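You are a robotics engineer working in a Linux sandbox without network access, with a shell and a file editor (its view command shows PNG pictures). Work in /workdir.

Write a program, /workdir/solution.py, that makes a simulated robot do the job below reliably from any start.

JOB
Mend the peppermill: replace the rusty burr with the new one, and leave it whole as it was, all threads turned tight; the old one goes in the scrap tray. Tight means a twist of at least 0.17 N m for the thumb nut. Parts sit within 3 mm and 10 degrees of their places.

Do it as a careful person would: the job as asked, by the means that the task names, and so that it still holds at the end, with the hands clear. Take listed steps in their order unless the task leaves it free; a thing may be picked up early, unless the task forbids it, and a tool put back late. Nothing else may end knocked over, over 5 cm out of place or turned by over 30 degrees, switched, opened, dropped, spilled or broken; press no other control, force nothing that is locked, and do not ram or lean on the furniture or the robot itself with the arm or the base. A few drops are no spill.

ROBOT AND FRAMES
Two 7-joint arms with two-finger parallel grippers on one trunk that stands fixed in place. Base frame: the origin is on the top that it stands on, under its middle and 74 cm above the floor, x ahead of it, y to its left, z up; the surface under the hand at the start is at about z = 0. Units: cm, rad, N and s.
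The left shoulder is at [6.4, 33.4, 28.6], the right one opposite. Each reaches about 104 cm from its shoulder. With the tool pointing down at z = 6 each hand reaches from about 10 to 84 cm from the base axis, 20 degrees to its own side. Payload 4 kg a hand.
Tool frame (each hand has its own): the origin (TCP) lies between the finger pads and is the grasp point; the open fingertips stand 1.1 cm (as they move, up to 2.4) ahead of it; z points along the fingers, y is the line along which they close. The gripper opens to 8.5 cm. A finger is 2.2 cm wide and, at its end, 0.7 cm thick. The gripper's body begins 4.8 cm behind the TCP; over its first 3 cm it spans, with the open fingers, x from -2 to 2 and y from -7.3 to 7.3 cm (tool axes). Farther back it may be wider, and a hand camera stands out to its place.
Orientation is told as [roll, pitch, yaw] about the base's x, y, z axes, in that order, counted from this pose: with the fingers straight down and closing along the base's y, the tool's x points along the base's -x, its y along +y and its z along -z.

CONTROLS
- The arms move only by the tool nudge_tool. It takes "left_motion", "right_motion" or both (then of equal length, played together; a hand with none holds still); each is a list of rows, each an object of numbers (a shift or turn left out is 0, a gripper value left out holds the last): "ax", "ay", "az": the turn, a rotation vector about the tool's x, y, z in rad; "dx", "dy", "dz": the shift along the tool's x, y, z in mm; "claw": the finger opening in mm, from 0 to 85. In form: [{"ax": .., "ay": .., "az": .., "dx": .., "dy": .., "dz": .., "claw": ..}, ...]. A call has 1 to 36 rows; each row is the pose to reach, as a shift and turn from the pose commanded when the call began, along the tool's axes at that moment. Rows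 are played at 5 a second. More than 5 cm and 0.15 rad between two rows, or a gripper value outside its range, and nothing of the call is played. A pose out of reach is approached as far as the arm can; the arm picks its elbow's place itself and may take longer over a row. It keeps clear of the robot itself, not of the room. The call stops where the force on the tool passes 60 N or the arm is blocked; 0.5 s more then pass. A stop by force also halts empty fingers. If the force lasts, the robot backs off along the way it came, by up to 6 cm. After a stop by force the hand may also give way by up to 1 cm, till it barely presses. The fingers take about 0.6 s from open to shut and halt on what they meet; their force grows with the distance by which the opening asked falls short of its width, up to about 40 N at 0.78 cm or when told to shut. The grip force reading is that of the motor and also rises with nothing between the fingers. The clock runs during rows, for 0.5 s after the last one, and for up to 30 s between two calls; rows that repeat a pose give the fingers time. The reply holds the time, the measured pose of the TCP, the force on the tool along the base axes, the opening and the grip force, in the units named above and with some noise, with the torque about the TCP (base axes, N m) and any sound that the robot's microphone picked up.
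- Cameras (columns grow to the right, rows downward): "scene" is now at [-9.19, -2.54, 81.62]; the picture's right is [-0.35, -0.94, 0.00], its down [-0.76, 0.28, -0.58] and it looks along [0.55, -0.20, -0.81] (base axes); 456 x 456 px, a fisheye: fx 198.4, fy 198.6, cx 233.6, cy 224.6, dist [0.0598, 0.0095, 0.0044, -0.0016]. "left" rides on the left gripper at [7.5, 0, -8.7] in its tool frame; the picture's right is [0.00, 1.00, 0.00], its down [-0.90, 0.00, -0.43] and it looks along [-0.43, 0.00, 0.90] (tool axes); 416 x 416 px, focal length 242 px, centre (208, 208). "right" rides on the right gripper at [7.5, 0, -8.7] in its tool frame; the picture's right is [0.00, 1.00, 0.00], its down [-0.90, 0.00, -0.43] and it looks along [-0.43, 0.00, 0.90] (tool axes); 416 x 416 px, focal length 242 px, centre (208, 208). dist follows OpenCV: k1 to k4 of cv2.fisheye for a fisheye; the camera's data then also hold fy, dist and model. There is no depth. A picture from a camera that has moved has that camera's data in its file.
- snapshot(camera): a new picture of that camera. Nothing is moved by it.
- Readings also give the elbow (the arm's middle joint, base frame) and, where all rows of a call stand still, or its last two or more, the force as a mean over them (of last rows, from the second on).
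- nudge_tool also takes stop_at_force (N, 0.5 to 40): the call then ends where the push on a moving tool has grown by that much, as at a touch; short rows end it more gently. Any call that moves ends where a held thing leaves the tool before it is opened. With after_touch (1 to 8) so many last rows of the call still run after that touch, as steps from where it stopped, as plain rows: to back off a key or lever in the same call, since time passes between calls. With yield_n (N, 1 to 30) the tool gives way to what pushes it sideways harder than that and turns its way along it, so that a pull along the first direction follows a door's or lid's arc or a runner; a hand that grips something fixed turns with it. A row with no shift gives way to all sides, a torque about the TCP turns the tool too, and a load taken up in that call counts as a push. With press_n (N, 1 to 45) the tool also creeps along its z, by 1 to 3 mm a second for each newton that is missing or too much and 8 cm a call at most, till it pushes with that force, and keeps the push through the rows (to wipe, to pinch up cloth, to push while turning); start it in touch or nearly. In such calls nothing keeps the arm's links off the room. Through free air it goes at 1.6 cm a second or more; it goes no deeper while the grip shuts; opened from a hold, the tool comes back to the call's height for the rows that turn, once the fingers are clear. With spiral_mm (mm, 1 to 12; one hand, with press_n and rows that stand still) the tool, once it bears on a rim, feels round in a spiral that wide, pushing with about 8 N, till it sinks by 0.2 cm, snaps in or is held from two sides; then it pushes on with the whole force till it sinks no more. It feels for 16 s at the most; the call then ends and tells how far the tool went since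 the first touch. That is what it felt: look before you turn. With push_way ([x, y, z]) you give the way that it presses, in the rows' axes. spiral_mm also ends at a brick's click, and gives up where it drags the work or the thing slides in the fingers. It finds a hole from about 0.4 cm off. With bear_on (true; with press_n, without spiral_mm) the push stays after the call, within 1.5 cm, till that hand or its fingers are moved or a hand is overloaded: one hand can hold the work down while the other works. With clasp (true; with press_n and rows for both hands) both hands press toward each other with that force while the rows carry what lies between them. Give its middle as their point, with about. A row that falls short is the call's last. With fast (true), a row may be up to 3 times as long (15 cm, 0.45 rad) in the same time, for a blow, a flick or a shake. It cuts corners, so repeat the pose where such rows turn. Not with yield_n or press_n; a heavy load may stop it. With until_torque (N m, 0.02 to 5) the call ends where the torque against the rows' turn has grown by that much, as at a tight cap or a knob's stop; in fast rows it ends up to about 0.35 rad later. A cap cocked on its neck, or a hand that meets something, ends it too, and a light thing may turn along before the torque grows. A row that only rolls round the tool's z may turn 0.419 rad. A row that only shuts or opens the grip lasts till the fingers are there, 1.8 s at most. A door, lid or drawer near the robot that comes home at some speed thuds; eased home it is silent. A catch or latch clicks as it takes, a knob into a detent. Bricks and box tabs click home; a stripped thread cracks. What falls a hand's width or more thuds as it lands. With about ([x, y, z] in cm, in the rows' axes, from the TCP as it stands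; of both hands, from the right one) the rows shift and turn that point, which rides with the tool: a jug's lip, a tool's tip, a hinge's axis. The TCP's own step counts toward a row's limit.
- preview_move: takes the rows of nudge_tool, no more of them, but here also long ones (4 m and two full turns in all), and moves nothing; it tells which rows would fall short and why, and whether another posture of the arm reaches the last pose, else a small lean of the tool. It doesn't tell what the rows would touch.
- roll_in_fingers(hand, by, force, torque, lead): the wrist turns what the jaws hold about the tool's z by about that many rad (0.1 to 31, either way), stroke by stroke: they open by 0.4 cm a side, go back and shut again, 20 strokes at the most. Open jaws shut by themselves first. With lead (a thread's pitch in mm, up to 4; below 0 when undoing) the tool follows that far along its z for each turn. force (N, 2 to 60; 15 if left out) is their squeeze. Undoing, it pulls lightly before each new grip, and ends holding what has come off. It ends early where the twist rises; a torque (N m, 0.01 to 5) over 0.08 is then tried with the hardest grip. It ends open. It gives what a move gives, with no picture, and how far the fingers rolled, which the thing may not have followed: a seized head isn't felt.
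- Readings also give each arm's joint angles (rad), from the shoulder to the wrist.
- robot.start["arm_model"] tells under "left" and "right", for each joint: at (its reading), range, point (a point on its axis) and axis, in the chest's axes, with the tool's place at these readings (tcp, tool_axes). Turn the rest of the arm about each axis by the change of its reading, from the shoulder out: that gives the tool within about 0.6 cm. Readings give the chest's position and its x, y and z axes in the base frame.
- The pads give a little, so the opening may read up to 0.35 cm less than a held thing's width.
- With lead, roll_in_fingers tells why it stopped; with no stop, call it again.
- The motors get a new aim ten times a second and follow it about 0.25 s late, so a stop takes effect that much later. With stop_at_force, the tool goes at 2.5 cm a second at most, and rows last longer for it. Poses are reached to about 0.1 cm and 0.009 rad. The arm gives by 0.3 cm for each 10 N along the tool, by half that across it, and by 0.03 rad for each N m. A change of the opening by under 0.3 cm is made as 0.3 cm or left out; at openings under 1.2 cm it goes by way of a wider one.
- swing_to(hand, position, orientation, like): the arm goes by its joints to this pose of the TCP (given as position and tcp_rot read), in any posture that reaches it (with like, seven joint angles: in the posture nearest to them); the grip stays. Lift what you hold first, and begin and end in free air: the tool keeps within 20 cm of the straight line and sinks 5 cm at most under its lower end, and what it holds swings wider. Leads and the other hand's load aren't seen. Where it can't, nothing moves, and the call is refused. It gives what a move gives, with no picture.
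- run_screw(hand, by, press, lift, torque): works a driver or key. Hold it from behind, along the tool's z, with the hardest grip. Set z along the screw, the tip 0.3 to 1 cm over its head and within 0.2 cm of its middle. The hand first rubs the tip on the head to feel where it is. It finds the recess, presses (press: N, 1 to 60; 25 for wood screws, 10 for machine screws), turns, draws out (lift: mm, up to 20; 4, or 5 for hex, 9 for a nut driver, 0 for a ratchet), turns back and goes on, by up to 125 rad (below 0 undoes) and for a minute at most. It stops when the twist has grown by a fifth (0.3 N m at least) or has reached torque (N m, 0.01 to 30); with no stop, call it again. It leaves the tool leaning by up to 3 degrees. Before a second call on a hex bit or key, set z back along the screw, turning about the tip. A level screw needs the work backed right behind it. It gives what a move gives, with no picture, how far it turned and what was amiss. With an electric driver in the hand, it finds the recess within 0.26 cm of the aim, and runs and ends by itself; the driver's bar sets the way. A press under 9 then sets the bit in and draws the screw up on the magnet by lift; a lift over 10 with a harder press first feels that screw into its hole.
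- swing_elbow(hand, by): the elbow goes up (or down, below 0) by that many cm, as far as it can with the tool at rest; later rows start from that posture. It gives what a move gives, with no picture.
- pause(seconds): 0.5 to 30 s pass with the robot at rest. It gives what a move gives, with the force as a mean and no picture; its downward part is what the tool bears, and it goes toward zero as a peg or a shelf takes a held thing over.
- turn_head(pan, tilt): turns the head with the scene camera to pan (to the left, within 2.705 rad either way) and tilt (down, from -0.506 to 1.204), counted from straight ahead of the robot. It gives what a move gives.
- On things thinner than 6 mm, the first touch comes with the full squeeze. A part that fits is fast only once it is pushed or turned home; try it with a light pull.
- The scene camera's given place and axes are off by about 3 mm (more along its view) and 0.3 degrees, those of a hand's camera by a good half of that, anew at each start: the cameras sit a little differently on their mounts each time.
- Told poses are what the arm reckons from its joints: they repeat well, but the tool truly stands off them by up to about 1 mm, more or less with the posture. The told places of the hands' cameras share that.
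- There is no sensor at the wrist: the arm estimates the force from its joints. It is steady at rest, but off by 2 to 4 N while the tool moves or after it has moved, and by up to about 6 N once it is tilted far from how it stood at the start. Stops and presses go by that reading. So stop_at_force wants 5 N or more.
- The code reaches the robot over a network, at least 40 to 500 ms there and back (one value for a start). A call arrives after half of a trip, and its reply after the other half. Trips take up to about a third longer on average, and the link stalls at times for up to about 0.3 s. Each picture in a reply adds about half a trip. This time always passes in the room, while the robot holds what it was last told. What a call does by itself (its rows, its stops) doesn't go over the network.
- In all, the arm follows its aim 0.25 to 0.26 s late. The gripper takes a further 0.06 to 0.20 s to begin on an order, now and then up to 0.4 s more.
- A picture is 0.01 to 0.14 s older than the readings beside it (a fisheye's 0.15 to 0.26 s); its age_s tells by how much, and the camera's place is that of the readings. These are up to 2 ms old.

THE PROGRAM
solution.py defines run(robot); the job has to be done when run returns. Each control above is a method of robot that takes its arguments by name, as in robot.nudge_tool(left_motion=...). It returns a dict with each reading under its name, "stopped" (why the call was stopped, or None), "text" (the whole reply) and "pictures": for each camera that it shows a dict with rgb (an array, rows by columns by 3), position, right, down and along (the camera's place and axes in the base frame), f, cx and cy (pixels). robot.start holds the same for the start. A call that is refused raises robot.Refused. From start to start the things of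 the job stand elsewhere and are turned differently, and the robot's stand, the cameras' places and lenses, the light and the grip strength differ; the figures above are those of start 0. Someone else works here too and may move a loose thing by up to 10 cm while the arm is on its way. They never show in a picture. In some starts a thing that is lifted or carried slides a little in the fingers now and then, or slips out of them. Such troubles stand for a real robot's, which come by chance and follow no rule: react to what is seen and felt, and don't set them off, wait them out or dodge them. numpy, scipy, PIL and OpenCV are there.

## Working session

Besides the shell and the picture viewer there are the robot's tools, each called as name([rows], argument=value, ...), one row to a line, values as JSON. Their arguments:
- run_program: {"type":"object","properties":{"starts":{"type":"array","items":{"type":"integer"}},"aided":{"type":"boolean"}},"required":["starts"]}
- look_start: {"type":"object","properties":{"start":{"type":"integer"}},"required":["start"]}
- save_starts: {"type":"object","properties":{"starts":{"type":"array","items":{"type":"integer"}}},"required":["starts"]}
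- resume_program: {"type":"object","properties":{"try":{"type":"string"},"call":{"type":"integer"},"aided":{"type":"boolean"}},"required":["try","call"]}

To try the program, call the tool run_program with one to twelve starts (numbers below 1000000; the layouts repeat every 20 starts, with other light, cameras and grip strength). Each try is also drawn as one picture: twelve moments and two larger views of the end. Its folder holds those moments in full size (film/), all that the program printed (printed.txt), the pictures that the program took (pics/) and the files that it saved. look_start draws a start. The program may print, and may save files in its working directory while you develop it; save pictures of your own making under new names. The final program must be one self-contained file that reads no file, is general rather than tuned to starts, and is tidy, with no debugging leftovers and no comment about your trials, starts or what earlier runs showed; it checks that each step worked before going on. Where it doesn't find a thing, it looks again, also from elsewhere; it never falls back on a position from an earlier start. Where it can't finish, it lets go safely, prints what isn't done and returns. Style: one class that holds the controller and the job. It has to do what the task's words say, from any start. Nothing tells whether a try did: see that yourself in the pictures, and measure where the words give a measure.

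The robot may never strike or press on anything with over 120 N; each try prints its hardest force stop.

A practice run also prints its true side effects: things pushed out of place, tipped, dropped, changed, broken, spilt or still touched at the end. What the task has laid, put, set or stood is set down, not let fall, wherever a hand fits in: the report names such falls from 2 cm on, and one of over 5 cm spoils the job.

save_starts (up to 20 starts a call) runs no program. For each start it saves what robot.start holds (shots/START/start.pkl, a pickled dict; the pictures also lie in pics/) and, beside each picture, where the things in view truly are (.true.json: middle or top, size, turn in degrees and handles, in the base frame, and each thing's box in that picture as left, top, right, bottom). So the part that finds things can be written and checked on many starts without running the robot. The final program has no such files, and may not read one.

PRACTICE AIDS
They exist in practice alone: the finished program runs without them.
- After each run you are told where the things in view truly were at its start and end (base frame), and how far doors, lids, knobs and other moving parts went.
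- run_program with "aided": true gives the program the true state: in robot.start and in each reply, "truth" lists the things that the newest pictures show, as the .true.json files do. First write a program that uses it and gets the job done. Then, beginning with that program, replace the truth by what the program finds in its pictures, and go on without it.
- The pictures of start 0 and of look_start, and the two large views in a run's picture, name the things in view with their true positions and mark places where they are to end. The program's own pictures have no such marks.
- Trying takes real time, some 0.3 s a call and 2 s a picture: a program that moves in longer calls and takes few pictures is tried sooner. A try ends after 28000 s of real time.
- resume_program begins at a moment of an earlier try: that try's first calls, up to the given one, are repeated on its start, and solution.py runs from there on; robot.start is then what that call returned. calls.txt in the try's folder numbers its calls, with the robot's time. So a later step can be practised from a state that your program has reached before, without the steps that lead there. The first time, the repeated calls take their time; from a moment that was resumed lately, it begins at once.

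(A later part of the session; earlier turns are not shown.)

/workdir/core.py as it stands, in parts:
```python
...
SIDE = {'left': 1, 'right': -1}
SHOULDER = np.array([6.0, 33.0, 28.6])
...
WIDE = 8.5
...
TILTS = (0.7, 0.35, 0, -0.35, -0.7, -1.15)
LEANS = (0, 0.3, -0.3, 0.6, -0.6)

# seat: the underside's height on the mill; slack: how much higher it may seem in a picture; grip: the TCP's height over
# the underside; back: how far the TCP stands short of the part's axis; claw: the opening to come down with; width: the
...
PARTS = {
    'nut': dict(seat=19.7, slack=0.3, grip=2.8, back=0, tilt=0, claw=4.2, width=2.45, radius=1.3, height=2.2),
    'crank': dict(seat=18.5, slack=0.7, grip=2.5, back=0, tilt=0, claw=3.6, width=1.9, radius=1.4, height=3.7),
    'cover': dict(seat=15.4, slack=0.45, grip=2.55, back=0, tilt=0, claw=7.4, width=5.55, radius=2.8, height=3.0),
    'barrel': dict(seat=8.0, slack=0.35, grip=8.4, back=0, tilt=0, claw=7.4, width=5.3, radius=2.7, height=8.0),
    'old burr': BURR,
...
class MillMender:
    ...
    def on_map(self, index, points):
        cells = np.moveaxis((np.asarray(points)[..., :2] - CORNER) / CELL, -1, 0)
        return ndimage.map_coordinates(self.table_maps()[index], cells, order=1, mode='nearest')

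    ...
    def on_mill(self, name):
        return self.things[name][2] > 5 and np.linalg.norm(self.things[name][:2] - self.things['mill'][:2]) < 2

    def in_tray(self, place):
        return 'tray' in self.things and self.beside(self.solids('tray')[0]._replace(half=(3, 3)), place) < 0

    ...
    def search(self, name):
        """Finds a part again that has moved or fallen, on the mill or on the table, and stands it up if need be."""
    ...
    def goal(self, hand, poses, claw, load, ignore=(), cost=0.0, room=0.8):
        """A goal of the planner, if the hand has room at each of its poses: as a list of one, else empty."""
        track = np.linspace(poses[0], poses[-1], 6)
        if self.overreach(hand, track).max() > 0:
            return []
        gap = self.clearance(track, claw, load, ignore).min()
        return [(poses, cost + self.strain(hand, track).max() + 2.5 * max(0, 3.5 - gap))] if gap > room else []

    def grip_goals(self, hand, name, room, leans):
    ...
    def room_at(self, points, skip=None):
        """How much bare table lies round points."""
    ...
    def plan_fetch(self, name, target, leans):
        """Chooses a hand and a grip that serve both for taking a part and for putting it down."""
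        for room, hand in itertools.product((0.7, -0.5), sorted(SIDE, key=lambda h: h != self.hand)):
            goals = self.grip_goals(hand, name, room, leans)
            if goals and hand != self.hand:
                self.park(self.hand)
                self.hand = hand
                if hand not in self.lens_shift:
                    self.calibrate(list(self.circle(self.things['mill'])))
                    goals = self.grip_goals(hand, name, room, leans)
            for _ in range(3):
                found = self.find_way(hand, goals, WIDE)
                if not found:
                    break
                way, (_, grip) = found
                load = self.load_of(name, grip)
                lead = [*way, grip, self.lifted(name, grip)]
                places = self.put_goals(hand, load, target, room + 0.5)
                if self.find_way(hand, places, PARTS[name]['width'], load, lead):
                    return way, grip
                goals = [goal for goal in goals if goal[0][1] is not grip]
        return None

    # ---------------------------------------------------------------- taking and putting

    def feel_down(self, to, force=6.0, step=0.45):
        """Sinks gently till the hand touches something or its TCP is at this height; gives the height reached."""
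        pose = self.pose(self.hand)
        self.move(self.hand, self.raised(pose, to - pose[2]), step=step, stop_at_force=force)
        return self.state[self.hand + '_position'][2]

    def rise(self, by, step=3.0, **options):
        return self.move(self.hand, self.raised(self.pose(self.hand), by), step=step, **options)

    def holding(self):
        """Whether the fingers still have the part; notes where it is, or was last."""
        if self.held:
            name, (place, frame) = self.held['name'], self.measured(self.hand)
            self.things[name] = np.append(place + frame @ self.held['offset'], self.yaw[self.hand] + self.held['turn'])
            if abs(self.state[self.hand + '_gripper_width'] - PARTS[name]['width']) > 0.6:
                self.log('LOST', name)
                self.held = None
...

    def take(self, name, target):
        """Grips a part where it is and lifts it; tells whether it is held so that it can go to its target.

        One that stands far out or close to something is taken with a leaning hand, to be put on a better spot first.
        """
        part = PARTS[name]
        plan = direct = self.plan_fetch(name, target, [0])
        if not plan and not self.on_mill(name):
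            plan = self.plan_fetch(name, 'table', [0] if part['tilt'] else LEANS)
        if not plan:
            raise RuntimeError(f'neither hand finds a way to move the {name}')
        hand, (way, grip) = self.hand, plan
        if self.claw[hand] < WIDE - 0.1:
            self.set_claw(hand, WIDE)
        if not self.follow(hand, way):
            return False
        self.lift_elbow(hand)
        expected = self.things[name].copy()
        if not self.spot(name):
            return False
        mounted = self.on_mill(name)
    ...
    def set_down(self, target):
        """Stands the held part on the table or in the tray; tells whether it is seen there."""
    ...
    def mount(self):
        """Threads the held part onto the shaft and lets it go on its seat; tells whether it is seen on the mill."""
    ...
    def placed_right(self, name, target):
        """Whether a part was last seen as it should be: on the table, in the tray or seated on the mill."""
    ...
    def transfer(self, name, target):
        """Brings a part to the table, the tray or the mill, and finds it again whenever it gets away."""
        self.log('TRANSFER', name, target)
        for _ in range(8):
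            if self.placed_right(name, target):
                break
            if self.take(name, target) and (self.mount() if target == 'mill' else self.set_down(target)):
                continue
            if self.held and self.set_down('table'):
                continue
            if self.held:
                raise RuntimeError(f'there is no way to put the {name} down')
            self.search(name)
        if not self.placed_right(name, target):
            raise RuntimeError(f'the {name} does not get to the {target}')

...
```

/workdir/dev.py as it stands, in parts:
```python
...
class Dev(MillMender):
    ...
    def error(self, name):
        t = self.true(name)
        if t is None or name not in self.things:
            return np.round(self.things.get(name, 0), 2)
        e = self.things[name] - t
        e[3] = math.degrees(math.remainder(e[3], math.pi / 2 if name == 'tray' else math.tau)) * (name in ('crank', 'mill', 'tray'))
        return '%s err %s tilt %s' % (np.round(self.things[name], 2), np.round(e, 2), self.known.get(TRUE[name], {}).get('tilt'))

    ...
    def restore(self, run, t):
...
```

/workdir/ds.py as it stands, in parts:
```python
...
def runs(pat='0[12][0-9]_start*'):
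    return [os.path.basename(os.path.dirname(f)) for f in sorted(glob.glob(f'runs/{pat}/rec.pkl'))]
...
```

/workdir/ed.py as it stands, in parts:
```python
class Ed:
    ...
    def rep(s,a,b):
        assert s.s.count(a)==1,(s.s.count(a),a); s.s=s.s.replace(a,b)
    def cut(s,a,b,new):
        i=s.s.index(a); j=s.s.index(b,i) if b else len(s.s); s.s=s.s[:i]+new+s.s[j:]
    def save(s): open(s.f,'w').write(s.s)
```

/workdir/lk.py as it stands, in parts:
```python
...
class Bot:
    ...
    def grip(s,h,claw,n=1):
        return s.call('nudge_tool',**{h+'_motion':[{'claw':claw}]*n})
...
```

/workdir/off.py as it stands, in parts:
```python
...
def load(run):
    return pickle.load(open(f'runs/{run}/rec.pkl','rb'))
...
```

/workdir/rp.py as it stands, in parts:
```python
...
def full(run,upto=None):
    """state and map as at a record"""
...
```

```bash
cd /workdir && cat dev.py ex9.py mc.py final.py build.sh
```

```text
import json, time, traceback
TRUE = {'nut': 'thumb nut', 'crank': 'mill crank', 'cover': 'domed cover', 'barrel': 'mill barrel', 'old burr': 'rusty burr',
        'new burr': 'new burr', 'mill': 'pepper mill base', 'tray': 'scrap tray'}


class Dev(MillMender):
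    def __init__(self, robot):
        self.record = []
        self.file = open('log.txt', 'w')
        self.known = {}
        self.tag = 'start'
        if 'left_position' not in robot.start:
            robot.start = dict(robot.pause(seconds=0.5), pictures={})
        self.truth(robot.start)
        super().__init__(robot)

    def truth(self, reply):
        T = reply.get('truth') or []
        T = T if isinstance(T, list) else T.get('things', [])
        self.now = T
        for t in T:
            o = self.known.get(t['name'])
            mine = getattr(self, 'busy', None)
            if o and hasattr(self, 'state') and t['name'] in TRUE.values() and t['name'] != TRUE.get(mine) and np.linalg.norm(np.subtract(o['centre'], t['centre'])) > 0.8:
                self.log('SHIFTED', t['name'], o['centre'], '->', t['centre'], o['yaw'], t['yaw'], 'tilt', t.get('tilt'))
            if o and t['name'] in ('pepper mill base',) and hasattr(self, 'state'):
                last = getattr(self, 'mill_was', o)
                if np.linalg.norm(np.subtract(last['centre'], t['centre'])) > 0.15 or abs(math.remainder(last['yaw'] - t['yaw'], 360)) > 2.5:
                    self.log('DRAGGED', last['centre'], last['yaw'], '->', t['centre'], t['yaw'])
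                    last = t
                self.mill_was = last
            self.known[t['name']] = t

    def log(self, *words):
        print('%6.1f' % self.state['t'], *words, file=self.file, flush=True)

    def call(self, control, **a):
        rep = super().call(control, **a)
        self.truth(rep)
        h = a.get('hand') or ('left' if 'left_motion' in a else 'right' if 'right_motion' in a else self.hand or 'right')
        if control != 'turn_head':
            extra = [ln for ln in rep['text'].split('\n') if not ln.startswith(('left_', 'right_', 't:', 'chest', 'head pan', 'stopped')) and 'joints allow' not in ln]
            o = {k: v for k, v in a.items() if not k.endswith('motion') and k != 'hand'}
            self.log('  .', control[:5], h[0], o or '', rep[h + '_position'], rep[h + '_tcp_rot'], 'F', rep[h + '_ft_force'], 'w', rep[h + '_gripper_width'],
                     'q', np.round(rep[h + '_joint angles'], 1).tolist(), 'e', np.round(rep[h + '_elbow']).tolist(), (rep['stopped'] or '').replace('stopped in row','').replace('the force on the tool changed by as much as was asked','TOUCH').split('; the comm')[0][:110], *[e[:150] for e in extra], self.inhand())
        return rep

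    def look(self, camera):
        self.holding()
        rep = self.robot.snapshot(camera=camera)
        self.truth(rep)
        return self.digest(camera, rep['pictures'][camera])

    def digest(self, camera, picture):
        h = camera if camera in SIDE else 'right'
        self.log('PIC', len(self.record), self.tag)
        self.record.append(dict(camera=camera, tag=self.tag, picture=picture, truth=self.now, t=self.state['t'], held=self.held and dict(self.held), hand=self.hand,
                                tcp=self.measured(h), width=self.state[h + '_gripper_width'], things={k: np.array(v) for k, v in self.things.items()},
                                lens=dict(self.lens_shift), state={k: v for k, v in self.state.items() if k not in ('pictures', 'truth')}))
        return super().digest(camera, picture)

    def true(self, name):
        t = self.known.get(TRUE[name])
        if name == 'mill' and not t:
            t = self.known.get('mill crank')
            if not t:
                return None
            yaw = math.radians(t['yaw'])
            return np.array([t['centre'][0] - 3.72 * math.cos(yaw), t['centre'][1] - 3.72 * math.sin(yaw), 0, yaw])
        if name == 'tray' and not t:
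            t = self.known.get('mill scrap')
            return t and np.array([*t['top'][:2], 0, math.radians(t['yaw'])])
        if not t:
            return None
        yaw = math.radians(t['yaw'])
        p = np.array([*t['centre'][:2], t['foot_top_z'][0], yaw])
        if name == 'crank':
            r = 3.72 + 0.032 * t['tilt']
            p[:2] -= r * np.array([math.cos(yaw), math.sin(yaw)])
            p[2] += 0.14 * t['tilt']
        return p

    def error(self, name):
        t = self.true(name)
        if t is None or name not in self.things:
            return np.round(self.things.get(name, 0), 2)
        e = self.things[name] - t
        e[3] = math.degrees(math.remainder(e[3], math.pi / 2 if name == 'tray' else math.tau)) * (name in ('crank', 'mill', 'tray'))
        return '%s err %s tilt %s' % (np.round(self.things[name], 2), np.round(e, 2), self.known.get(TRUE[name], {}).get('tilt'))

    def save(self):
        import pickle
        pickle.dump(self.record, open('rec.pkl', 'wb'))

    def inhand(self):
        if not getattr(self, 'held', None):
            return ''
        t = [t for t in self.now if t['name'] == TRUE[self.held['name']]]
        if not t:
            return '[?]'
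        p, R = self.measured(self.hand)
        return '[in hand %s tilt %s]' % (np.round(R.T @ (self.true(self.held['name'])[:3] - p) - self.held['offset'], 2).tolist(), t[0]['tilt'])

    def find_things(self):
        super().find_things()
        for n in ('mill', 'tray', 'new burr'):
            self.log('FOUND', n, self.error(n))

    def calibrate(self, views):
        super().calibrate(views)

    def circle(self, place, *a):
        if self.tag == 'start':
            self.tag = 'mill'
        return super().circle(place, *a)

    def inspect(self, name):
        tag, self.tag = self.tag, 'near ' + name
        fall = super().inspect(name)
        t = self.known.get(TRUE[name], {})
        self.log('INSPECTED', name, fall and round(math.degrees(fall.lean)), 'true', t.get('centre'), t.get('tilt'))
        self.tag = tag
        return fall

    def stand_up(self, name, fall):
        self.events.append('stand ' + name)
        super().stand_up(name, fall)
        self.tag += '+'

    def spot(self, name):
        self.tag = 'spot ' + name
        ok = super().spot(name)
        self.log('SPOT', name, ok, self.error(name), '| mill', self.error('mill') if self.on_mill(name) else '')
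        return ok

    def search(self, name):
        self.tag = 'search ' + name
        self.log('SEARCH', name)
        self.events.append('search ' + name)
        super().search(name)
        self.log('SEARCHED', name, self.error(name))

    def bring(self, target):
        self.tag = 'over %s %s' % (target, self.held['name'])
        ok = super().bring(target)
        self.log('OVER', target, ok, self.inhand(), self.error(target) if target != 'table' else '')
        return ok

    def restore(self, run, t):
        import pickle
        recs = [r for r in pickle.load(open('/workdir/runs/%s/rec.pkl' % run, 'rb')) if r['t'] <= t + 0.3]
        state = self.state
        for r in recs:
            self.state, self.lens_shift, self.hand = r['state'], dict(r['lens']), r['hand']
            self.things, self.held = {k: v.copy() for k, v in r['things'].items()}, r['held'] and dict({'tilt': PARTS[r['held']['name']]['tilt']}, **r['held'])
            MillMender.digest(self, r['camera'], r['picture'])
            self.truth(r)
        self.record, self.state, self.maps = recs, state, None

    def transfer(self, name, target):
        self.busy = name
        super().transfer(name, target)

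    events = []


def run(robot):
    np.set_printoptions(suppress=True, linewidth=200)
    m = Dev(robot)
    t0 = time.time()
    try:
        m.run()
    except Exception:
        print(traceback.format_exc()[-900:])
    finally:
        m.save()
        print('real', round(time.time() - t0), 'cpu', round(time.process_time()), m.events)


class Far(Dev):
    forced = None

    def plan_fetch(self, name, target, leans):
        if self.forced is None:
            plan = super().plan_fetch(name, target, leans)
            self.events.append('%s %s %s' % (name, target, plan and round(plan[1][4], 2)))
            return plan
        return None if len(leans) == 1 else super().plan_fetch(name, target, leans[1:])

    def free_spots(self, hand, name):
        return super().free_spots(hand, name) if self.forced is None else [(np.array(self.forced, float), 0.0)]


def run(robot):
    np.set_printoptions(suppress=True, linewidth=200)
    m = Far(robot)
    import glob, pickle
    for source in SPOTS:
        recs = pickle.load(open('/workdir/runs/%s/rec.pkl' % source, 'rb'))
        if any(np.allclose(r['state']['left_position'], m.state['left_position'], atol=0.05) and np.allclose(r['state']['right_position'], m.state['right_position'], atol=0.05) and abs(r['t'] - m.state['t']) < 1.5 for r in recs):
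            break
    m.restore(source, m.state['t'])
    robot.start = recs[0]['state']
    for name, spot in SPOTS[source]:
        try:
            m.busy, m.forced, m.tag = name, spot, 'far'
            m.take(name, 'mill')
            print(name, m.held and m.set_down('table'), m.error(name))
        except Exception:
            print(name, traceback.format_exc()[-100:].strip())
    m.forced = None
    m.steps = m.steps[5:]
    m.find_things = m.find_room = lambda: None
    m.run()
    print(m.events)
    m.save()
SPOTS = {'028_start412': [('barrel', (79, 50)), ('cover', (80, 36)), ('crank', (69, 54)), ('nut', (80, 43))]}
from rp import *
import sys, collections, multiprocessing as mp
RUNS=[r for r in runs('04[01]_start*')]+['028_start413','028_start417','028_start419','027_start302','027_start303','027_start310','027_start318','028_start401']
def state(run):
    recs=load(run)
    k=next(i for i,r in enumerate(recs) if r['tag']=='spot new burr')
    m,v,_=full(run,k+1)
    return m,recs
def trial(run):
    try: m,recs=state(run)
    except Exception as e: return run,None,str(e)
    rng=np.random.default_rng(1); out=collections.Counter(); bad=[]
    for name in ('new burr','barrel','cover','crank','nut'):
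        home=m.things[name].copy(); n=0
        for _ in range(400):
            a,d=rng.uniform(0,math.tau),rng.uniform(4,10)
            p=home+[d*math.cos(a),d*math.sin(a),0,0]
            m.things[name]=p
            pts=[p[:2]]+([p[:2]+7.5*np.array([math.cos(p[3]),math.sin(p[3])])] if name=='crank' else [])
            if m.room_at(np.array(pts),name).min()<PARTS[name]['radius']+1: continue
            n+=1
            ok=any(m.grip_goals(h,name,-0.5,[0]) for h in SIDE)
            alt=ok or any(m.grip_goals(h,name,-0.5,LEANS) for h in SIDE)
            out[name,'n']+=1; out[name,'bad']+=not ok; out[name,'bad2']+=not alt
            if not alt: bad.append((name,np.round(p[:2]).tolist(),round(float(np.linalg.norm(p[:2]-SHOULDER[:2]*[1,SIDE[m.hand]]))),round(float(m.on_map(0,[p[:2]])[0])),round(float(np.linalg.norm((p-m.things['mill'])[:2]))),alt))
            if n==25: break
        m.things[name]=m.things['mill']+[0,0,PARTS[name]['seat'],0]
    return run,out,bad
if __name__=='__main__':
    tot=collections.Counter()
    with mp.Pool(2) as P:
        for run,out,bad in P.imap(trial,RUNS):
            print(run,len(bad),bad[:4] if out else bad)
            if out: tot+=out
    for name in ('new burr','barrel','cover','crank','nut'): print(name,tot[name,'bad'],tot[name,'bad2'],tot[name,'n'])
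"""core.py without its logging -> solution.py"""
import ast,sys
src=open('core.py').read(); lines=src.split('\n'); drop=set()
for n in ast.walk(ast.parse(src)):
    if isinstance(n,ast.Expr) and isinstance(n.value,ast.Call) and getattr(n.value.func,'attr','')=='log' and getattr(n.value.func.value,'id','')=='self':
        drop|=set(range(n.lineno-1,n.end_lineno))
    if isinstance(n,ast.FunctionDef) and n.name=='log':
        drop|=set(range(n.lineno-2,n.end_lineno))
out='\n'.join(l for i,l in enumerate(lines) if i not in drop).rstrip('\n')+'\n\n\ndef run(robot):\n    MillMender(robot).run()\n'
t=ast.parse(out); assert 'self.log' not in out
# names that are set and never read
import collections
loads=collections.Counter(n.id for n in ast.walk(t) if isinstance(n,ast.Name) and isinstance(n.ctx,ast.Load))
attrs=collections.Counter(n.attr for n in ast.walk(t) if isinstance(n,ast.Attribute) and isinstance(n.ctx,ast.Load))
for n in ast.walk(t):
    if isinstance(n,ast.FunctionDef):
        if not attrs[n.name] and not loads[n.name] and n.name not in('run','__init__'): print('unused def',n.name)
        L={x.id for x in ast.walk(n) if isinstance(x,ast.Name) and isinstance(x.ctx,ast.Load)}
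        for x in ast.walk(n):
            if isinstance(x,ast.Name) and isinstance(x.ctx,ast.Store) and x.id not in L and x.id!='_': print('unused',n.name,x.id)
            if isinstance(x,ast.arg) and x.arg not in L and x.arg!='self': print('unused arg',n.name,x.arg)
    if isinstance(n,ast.Attribute) and isinstance(n.ctx,ast.Store) and not attrs[n.attr]: print('unused attr',n.attr)
for n in t.body:
    if isinstance(n,ast.Assign):
        for x in ast.walk(n.targets[0]):
            if isinstance(x,ast.Name) and not loads[x.id]: print('unused const',x.id)
open('solution.py','w').write(out); print(len(out.split('\n')),'lines')
cat core.py dev.py > solution.py && python3 -c "import ast;ast.parse(open('solution.py').read())" && python3 -m pyflakes solution.py 2>/dev/null
```

```bash
cd /workdir && sed -n 1066,1100p core.py; cat rp.py ev.sh dl.sh lg.sh ed.py mont.py; ls runs | tail -20
```

```text
                self.set_claw(hand, part['width'] - 0.4 if name == 'cover' and mounted else 0)
            self.held = self.load_of(name, np.array([*self.measured(hand)[0], self.pose(hand)[3], grip[4]]))
            self.held['offset'][1] = 0
            if name == 'nut' and direct:
                self.held['offset'][2] = part['grip']
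        if not self.holding():
            self.set_claw(hand, part['claw'] + 0.8)
            self.rise(above + 3 - self.pose(hand)[2])
            return False
        c, s = math.cos(grip[3]), math.sin(grip[3])
        self.check_load(self.look(hand), [[0.8 * c, 0.8 * s, 0, 0], [-0.3 * s, 0.3 * c, 0, 0]])
        self.rise(SHAFT_TOP + 2.5 - self.things[name][2] if mounted else 4, step=1.0)
        if self.claw[hand]:
            self.set_claw(hand, 0)
        return self.holding() and bool(direct)

    def stand_up(self, name, fall):
        """Grips a fallen part by its waist, swings it upright as far as the wrist allows and lets it go."""
        hand, part, where = self.hand, PARTS[name], self.things[name]
        claw, goals, swings = part['claw'] + 0.6, [], {}
        turns = np.arange(0, math.tau, math.pi if fall.lean < math.pi else math.pi / 4)
        for turn, tilt in itertools.product(turns, TILTS):
            overlap = min(1.0, (fall.waist - 0.25 - 1.1 * abs(math.sin(tilt))) / math.cos(tilt))
            if overlap > 0.3:
                offset = np.array([0, 0, self.finger_length(part['width']) - overlap])
                grip = self.tool_pose(hand, where + [0, 0, fall.waist, 0], where[3] + turn, tilt, offset)
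                end = np.clip(tilt + (-fall.lean if turn else fall.lean), min(TILTS), max(TILTS))
                swings[tuple(grip)] = end, offset
                lean_left = fall.lean - abs(end - tilt)
                goals += self.goal(hand, [self.raised(grip, 7), grip], claw, None, [name], 8 * lean_left, -0.6)
        found = self.find_way(hand, goals, WIDE)
        if not found:
            raise RuntimeError(f'there is no way to grip the fallen {name}')
        way, (_, grip) = found
        self.log('STAND UP', name, np.round(grip, 2), swings[tuple(grip)])
"""replay helpers for new-style records"""
from ds import *
import time
np.set_printoptions(suppress=True,linewidth=200)
def at(r,m=None):
    m=m or make(); m.chart=lambda *a:None
    m.state=r['state']; m.lens_shift=dict(r['lens']); m.things={k:v.copy() for k,v in r['things'].items()}; m.held=r['held'] and dict({'tilt':PARTS[r['held']['name']]['tilt']},**r['held']); m.hand=r['hand']
    for h in SIDE: m.resync(h)
    return m,m.digest(r['camera'],r['picture'])
def overlay(m,v,items,centre,half=60,zoom=4):
    c=m.project(v,centre)[0].astype(int); x0,y0=np.clip(c-half,0,416-2*half)
    im=cv2.resize(v['rgb'][y0:y0+2*half,x0:x0+2*half],None,fx=zoom,fy=zoom,interpolation=cv2.INTER_CUBIC)
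    for lumps,pose,col in items:
        e=m.probes(v,lumps,pose)[0]
        for p in m.project(v,m.placed(e,pose))[0]:
            cv2.circle(im,tuple(np.round((p-[x0,y0]+0.5)*zoom-0.5).astype(int).tolist()),1,col,-1)
    return im
def full(run,upto=None):
    """state and map as at a record"""
    recs=load(run); m=make(); m.log=lambda *a:None
    for r in recs[:upto]:
        m.state=r['state']; m.lens_shift=dict(r['lens']); m.things={k:v.copy() for k,v in r['things'].items()}; m.held=r['held'] and dict({'tilt':PARTS[r['held']['name']]['tilt']},**r['held']); m.hand=r['hand']
        for h in SIDE: m.resync(h)
        v=m.digest(r['camera'],r['picture'])
    m.maps=None
    return m,v,recs
# usage: ev.sh run t0 t1
awk -v a=${2:-0} -v b=${3:-9999} '$1>=a && $1<=b' runs/$1/log.txt | grep -v '^ *[0-9.]*   \. \|PIC\|   fit \|mounted?\|  load' | sed -e 's/  */ /g' -e 's/| mill.*//' | cut -c1-${4:-140}
# usage: dl.sh run t0 t1 -> the calls between two times
awk -v a=$2 -v b=$3 '$1>=a && $1<=b' runs/$1/log.txt | sed -e 's/ q \[[^]]*\] e \[[^]]*\]//' -e 's/  */ /g' | cut -c1-${4:-200}
# usage: lg.sh run  -> the events of a run
grep -v '^ *[0-9.]*   \. \|PIC\|   fit ' runs/$1/log.txt | cut -c1-${2:-170}
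class Ed:
    def __init__(s,f): s.f=f; s.s=open(f).read()
    def rep(s,a,b):
        assert s.s.count(a)==1,(s.s.count(a),a); s.s=s.s.replace(a,b)
    def cut(s,a,b,new):
        i=s.s.index(a); j=s.s.index(b,i) if b else len(s.s); s.s=s.s[:i]+new+s.s[j:]
    def save(s): open(s.f,'w').write(s.s)
import glob, sys, os, json
from PIL import Image, ImageDraw
d='runs/'+sys.argv[1]; a,b=int(sys.argv[2]),int(sys.argv[3]); W=int(sys.argv[4]) if len(sys.argv)>4 else 300; C=int(sys.argv[5]) if len(sys.argv)>5 else 5
ps=[p for p in sorted(glob.glob(d+'/pics/*.png')) if a<=int(os.path.basename(p)[:3])<=b and 'scene' not in p]
M=Image.new('RGB',(W*C,W*((len(ps)+C-1)//C)),'white')
for i,p in enumerate(ps):
    im=Image.open(p).convert('RGB').resize((W,W),Image.LANCZOS)
    j=json.load(open(p[:-4]+'.json'))
    ImageDraw.Draw(im).text((4,4),f'{os.path.basename(p)[:-4]} {[round(x) for x in j["position"]]}',fill='cyan')
    M.paste(im,(i%C*W,i//C*W))
M.save('m.png'); print(len(ps))
055_start3012
055_start3014
055_start3015
055_start3016
055_start3018
055_start3019
056_start412
057_start3003
058_start412
059_start0
060_start600
060_start602
060_start603
060_start605
060_start607
060_start609
060_start613
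060_start617
060_start618
060_start619
```

```bash
cd /workdir && cp core.py core_v4.py && cat > /tmp/e.py <<'EOF'
import sys; sys.path.insert(0,'/workdir')
from ed import Ed
e=Ed('core.py')
e.rep('''                goals = [goal for goal in goals if goal[0][1] is not grip]
        return None
''','''                goals = [goal for goal in goals if goal[0][1] is not grip]
        return None

    def next_move(self, name, target):
        """Which part goes where next, so that a part gets to its target, with the way to it and the grip.

        One that stands far out or close to something first goes to a better spot, with a leaning hand if need be.
        Where the fingers have no room even so, a part next to it makes way.
        """
        moves = [(name, target, [0])]
        if not self.on_mill(name):
            apart = {part: np.linalg.norm(self.things[part][:2] - self.things[name][:2]) for part in PARTS
                     if part == name or not (self.on_mill(part) or self.in_tray(self.things[part]))}
            moves += [(part, 'table', [0] if PARTS[part]['tilt'] else LEANS)
                      for part in sorted(apart, key=apart.get) if apart[part] < NEIGHBOURHOOD]
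        for part, place, leans in moves:
            plan = self.plan_fetch(part, place, leans)
            if plan:
                return part, place, plan
        raise RuntimeError(f'neither hand finds a way to move the {name}')
''')
e.cut('''    def take(self, name, target):''','''        if self.claw[hand] < WIDE - 0.1:''','''    def take(self, name, way, grip):
        """Goes to a part, grips it where it now is and lifts it; tells whether it is held."""
        hand, part = self.hand, PARTS[name]
''')
e.rep("if name == 'nut' and direct:","if name == 'nut' and grip[4] == 0:")
e.rep("return self.holding() and bool(direct)","return self.holding()")
e.rep('''        for _ in range(8):
            if self.placed_right(name, target):
                break
            if self.take(name, target) and (self.mount() if target == 'mill' else self.set_down(target)):
                continue
''','''        for _ in range(10):
            if self.placed_right(name, target):
                break
            part, place, plan = self.next_move(name, target)
            if self.take(part, *plan) and (self.mount() if place == 'mill' else self.set_down(place)):
                continue
''')
e.rep('''                raise RuntimeError(f'there is no way to put the {name} down')
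            self.search(name)''','''                raise RuntimeError(f'there is no way to put the {part} down')
            self.search(part)''')
e.rep('''LEANS = (0, 0.3, -0.3, 0.6, -0.6)
''','''LEANS = (0, 0.3, -0.3, 0.6, -0.6)
NEIGHBOURHOOD = 16.0
''')
e.save()
EOF
python3 /tmp/e.py && cat ds.py | head -40 && cat > mc2.py <<'EOF'
from rp import *
import sys, collections, multiprocessing as mp
RUNS=[r for r in runs('04[01]_start*')]+['028_start413','028_start417','028_start419','027_start302','027_start303','027_start310','027_start318','028_start401']+[r for r in runs('060_start*')]
def state(run):
    recs=load(run)
    k=next(i for i,r in enumerate(recs) if r['tag']=='spot new burr')
    m,v,_=full(run,k+1)
    return m,recs
def can(m,name):
    return any(m.grip_goals(h,name,-0.5,[0]) for h in SIDE) or (not PARTS[name]['tilt'] and any(m.grip_goals(h,name,-0.5,LEANS) for h in SIDE))
def trial(run):
    try: m,recs=state(run)
    except Exception as e: return run,None,str(e)
    rng=np.random.default_rng(2); out=collections.Counter(); bad=[]
    for name in ('new burr','barrel','cover','crank','nut'):
        home=m.things[name].copy(); n=0
        for _ in range(400):
            a,d=rng.uniform(0,math.tau),rng.uniform(4,10)
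            p=home+[d*math.cos(a),d*math.sin(a),0,rng.uniform(-.5,.5)]
            m.things[name]=p
            pts=[p[:2]]+([p[:2]+r*np.array([math.cos(p[3]),math.sin(p[3])]) for r in (2.5,5,7.5)] if name=='crank' else [])
            if m.room_at(np.array(pts),name).min()<PARTS[name]['radius']+0.3: continue
            n+=1
            ok=can(m,name); alt=ok
            if not ok:
                keep={k:v.copy() for k,v in m.things.items()}
                apart={q:np.linalg.norm(m.things[q][:2]-p[:2]) for q in PARTS if q!=name and not(m.on_mill(q) or m.in_tray(m.things[q]))}
                for q in sorted(apart,key=apart.get):
                    if apart[q]<NEIGHBOURHOOD and can(m,q):
                        m.things[q]=np.array([200.,200,0,0])
                        if can(m,name): alt=True; break
                m.things=keep
            out[name,'n']+=1; out[name,'bad']+=not ok; out[name,'bad2']+=not alt
            if not alt: bad.append((name,np.round(p,1).tolist(),round(float(np.linalg.norm(p[:2]-SHOULDER[:2]*[1,SIDE[m.hand]]))),round(float(m.on_map(0,[p[:2]])[0])),round(float(np.linalg.norm((p-m.things['mill'])[:2]))),round(float(np.linalg.norm((p-m.things['tray'])[:2])))))
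            if n==25: break
        m.things[name]=m.things['mill']+[0,0,PARTS[name]['seat'],0]
    return run,out,bad
if __name__=='__main__':
    tot=collections.Counter()
    with mp.Pool(2) as P:
        for run,out,bad in P.imap(trial,RUNS):
            if bad: print(run,len(bad),bad[:4] if out else bad)
            if out: tot+=out
    for name in ('new burr','barrel','cover','crank','nut'): print(name,tot[name,'bad'],tot[name,'bad2'],tot[name,'n'])
EOF
time python3 mc2.py
```

```text
from off import *
import glob,os
def runs(pat='0[12][0-9]_start*'):
    return [os.path.basename(os.path.dirname(f)) for f in sorted(glob.glob(f'runs/{pat}/rec.pkl'))]
def tr(r,name):
    """true pose in this very record, or None"""
    if not any(t['name']==TRUE[name] for t in r['truth']): return None
    return true([r],name)
def lathe(profile,n=24):
    a=np.arange(n)*math.tau/n
    return np.array([(r*math.cos(t),r*math.sin(t),z) for r,z in profile for t in a])
def box(x0,x1,h,z0,z1): return np.array([(x,y,z) for x in (x0,x1) for y in (-h,h) for z in (z0,z1)],float)
def put(l,p):
    c,s=math.cos(p[3]),math.sin(p[3]); return l@np.array([[c,s,0],[-s,c,0],[0,0,1]])+p[:3]
040_start1000 2 [('crank', [55.2, -29.2, 0.0, -0.2], 49, 24, 10, 31), ('crank', [54.5, -29.1, 0.0, 0.2], 49, 24, 9, 31)]
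040_start1005 1 [('crank', [55.1, -24.5, 0.0, -0.0], 50, 23, 8, 36)]
040_start1007 1 [('crank', [10.4, 13.2, 0.0, 6.6], 46, 12, 9, 32)]
040_start1008 2 [('crank', [51.5, -24.3, 0.0, -0.4], 46, 25, 9, 35), ('crank', [61.8, -23.9, 0.0, 0.2], 57, 24, 11, 24)]
041_start511 4 [('crank', [60.6, 26.8, 0.0, 3.3], 55, 13, 10, 37), ('crank', [67.5, 16.1, 0.0, 3.5], 64, 2, 23, 48), ('crank', [71.0, 19.3, 0.0, 3.4], 66, 5, 23, 50), ('crank', [70.3, 20.3, 0.0, 3.4], 66, 6, 22, 49)]
041_start514 2 [('crank', [66.3, 22.2, 0.0, 3.7], 61, 3, 18, 34), ('crank', [77.6, 26.7, 0.0, 3.9], 72, 9, 24, 43)]
041_start516 1 [('new burr', [51.3, -10.7, 0.0, 0.1], 50, 4, 10, 24)]
028_start413 1 [('crank', [61.3, 44.0, 0.0, 2.7], 56, 20, 10, 29)]
028_start417 3 [('crank', [27.8, 15.5, 0.0, 5.1], 53, 3, 17, 33), ('crank', [18.2, 14.1, 0.0, 6.0], 49, 13, 10, 28), ('crank', [18.9, 14.0, 0.0, 5.6], 49, 12, 10, 28)]
028_start419 1 [('crank', [54.0, -24.4, 0.0, -0.0], 49, 22, 9, 20)]
027_start318 64 [Errno 2] No such file or directory: 'runs/027_start318/rec.pkl'
060_start600 1 [('crank', [51.6, -29.2, 0.0, -0.2], 46, 24, 8, 34)]
060_start603 1 [('crank', [64.6, 16.7, 0.0, 3.7], 61, 4, 21, 34)]
060_start605 1 [('crank', [55.2, -24.5, 0.0, -0.0], 50, 23, 8, 36)]
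060_start607 5 [('crank', [7.1, 25.5, 0.0, 6.1], 58, 15, 22, 44), ('crank', [5.6, 24.7, 0.0, 5.9], 58, 15, 21, 43), ('crank', [14.5, 25.0, 0.0, 5.9], 59, 10, 20, 44), ('crank', [9.1, 25.7, 0.0, 6.5], 59, 15, 21, 44)]
060_start618 4 [('crank', [24.6, 16.9, 0.0, 5.2], 25, 4, 16, 27), ('crank', [24.9, 17.6, 0.0, 5.3], 24, 4, 17, 27), ('crank', [22.1, 25.4, 0.0, 5.3], 18, 5, 22, 35), ('crank', [22.9, 22.9, 0.0, 5.1], 20, 5, 20, 32)]
new burr 1 1 725
barrel 0 0 725
cover 0 0 725
crank 33 29 725
nut 0 0 725
real	0m38.804s
user	1m10.531s
sys	0m3.240s
```

```bash
cd /workdir && cat > ex10.py <<'EOF'


class Far(Dev):
    forced = None

    def next_move(self, name, target):
        move = super().next_move(name, target)
        self.events.append('%s %s %s' % (move[0], move[1], round(move[2][1][4], 2)))
        return move

    def free_spots(self, hand, name):
        return super().free_spots(hand, name) if self.forced is None else [(np.array(p, float), 0.0) for p in self.forced]


def run(robot):
    np.set_printoptions(suppress=True, linewidth=200)
    m = Far(robot)
    import glob, pickle
    for source in SPOTS:
        recs = pickle.load(open('/workdir/runs/%s/rec.pkl' % source, 'rb'))
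        if any(np.allclose(r['state']['left_position'], m.state['left_position'], atol=0.05) and np.allclose(r['state']['right_position'], m.state['right_position'], atol=0.05) and abs(r['t'] - m.state['t']) < 1.5 for r in recs):
            break
    m.restore(source, m.state['t'])
    robot.start = recs[0]['state']
    for name, by, far in SPOTS[source]:
        try:
            x, y, _, yaw = m.things[by]
            m.busy, m.tag = name, 'far'
            plan = m.plan_fetch(name, 'table', [0])
            m.take(name, *plan)
            m.forced = [(x - s * far * math.sin(yaw), y + s * far * math.cos(yaw)) for s in (1, -1)]
            print(name, m.held and m.set_down('table'), m.error(name), m.error(by))
            m.forced = None
        except Exception:
            print(name, traceback.format_exc()[-300:].strip())
    m.forced = None
    m.steps = m.steps[5:]
    m.find_things = m.find_room = lambda: None
    m.run()
    print(m.events)
    m.save()
SPOTS = {'028_start412': [('nut', 'crank', 3.4)]}
EOF
cat core.py dev.py ex10.py > solution.py
```

```text
(no output)
```

resume_program(try="028_start412", call=163, aided=true)

```text
start 412: the program ran to its end; ended at 599 s after 190 calls; force stops 0; side effects: none; picture: runs/061_start412/film.png
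truly, at the start (base frame, cm): new burr middle [37.9, 39.7, 1.4], turned 50.0 degrees; mill barrel middle [55.0, 36.0, 12.0], turned -180.0 degrees; domed cover middle [55.0, 36.0, 16.9], turned -180.0 degrees; mill crank middle [51.3, 36.0, 20.4], turned -180.0 degrees; thumb nut middle [55.0, 36.0, 20.8], turned -180.0 degrees; mill scrap top [34.5, 30.2, 0.4], turned 174.0 degrees; leaflet middle [29.0, 10.9, 13.3], turned 0.0 degrees
truly, at the end (base frame, cm): mill barrel middle [55.0, 36.1, 12.0], turned -179.0 degrees; domed cover middle [55.0, 36.0, 16.9], turned -180.0 degrees; mill crank middle [51.3, 36.1, 20.3], turned 178.0 degrees; thumb nut middle [55.0, 36.0, 20.8], turned -112.0 degrees; rusty burr middle [34.4, 30.0, 1.8], turned 135.0 degrees; mill scrap top [34.5, 30.2, 0.4], turned 174.0 degrees; scrap tray middle [34.5, 30.2, 1.1], turned 174.0 degrees
truly, parts that move: white pizza box right lid wing turns from 90 (shut) to 0 (open) degrees: 0 at the start, 0 to 0 on the way, 0 at the end; white pizza box right side turns from 90 (shut) to 0 (open) degrees: 0 at the start, 0 to 0 on the way, 0 at the end; white pizza box right back ear turns from 90 (shut) to 0 (open) degrees: 0 at the start, 0 to 0 on the way, 0 at the end; white pizza box right front ear turns from 90 (shut) to 0 (open) degrees: -0 at the start, -0 to -0 on the way, -0 at the end
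nut True [66.21 31.34  0.    3.14] err [-0.09 -0.06  0.   -0.  ] tilt 0 [68.77 28.9   0.    3.93] err [-0.06 -0.03  0.    0.34] tilt 0
The mill has its new burr and is tight again; the rusty burr is in the scrap tray.
['new burr mill 0.55', 'barrel mill 0.0', 'cover mill 0.0', 'nut table 0.0', 'crank mill 0.0', 'nut mill 0.0']
```

```bash
cd /workdir && python3 final.py && awk 'length>120' solution.py | wc -l && cp solution.py final_v5.py && python3 -m pyflakes solution.py
```

```text
1394 lines
0
python3.13: No module named pyflakes
```

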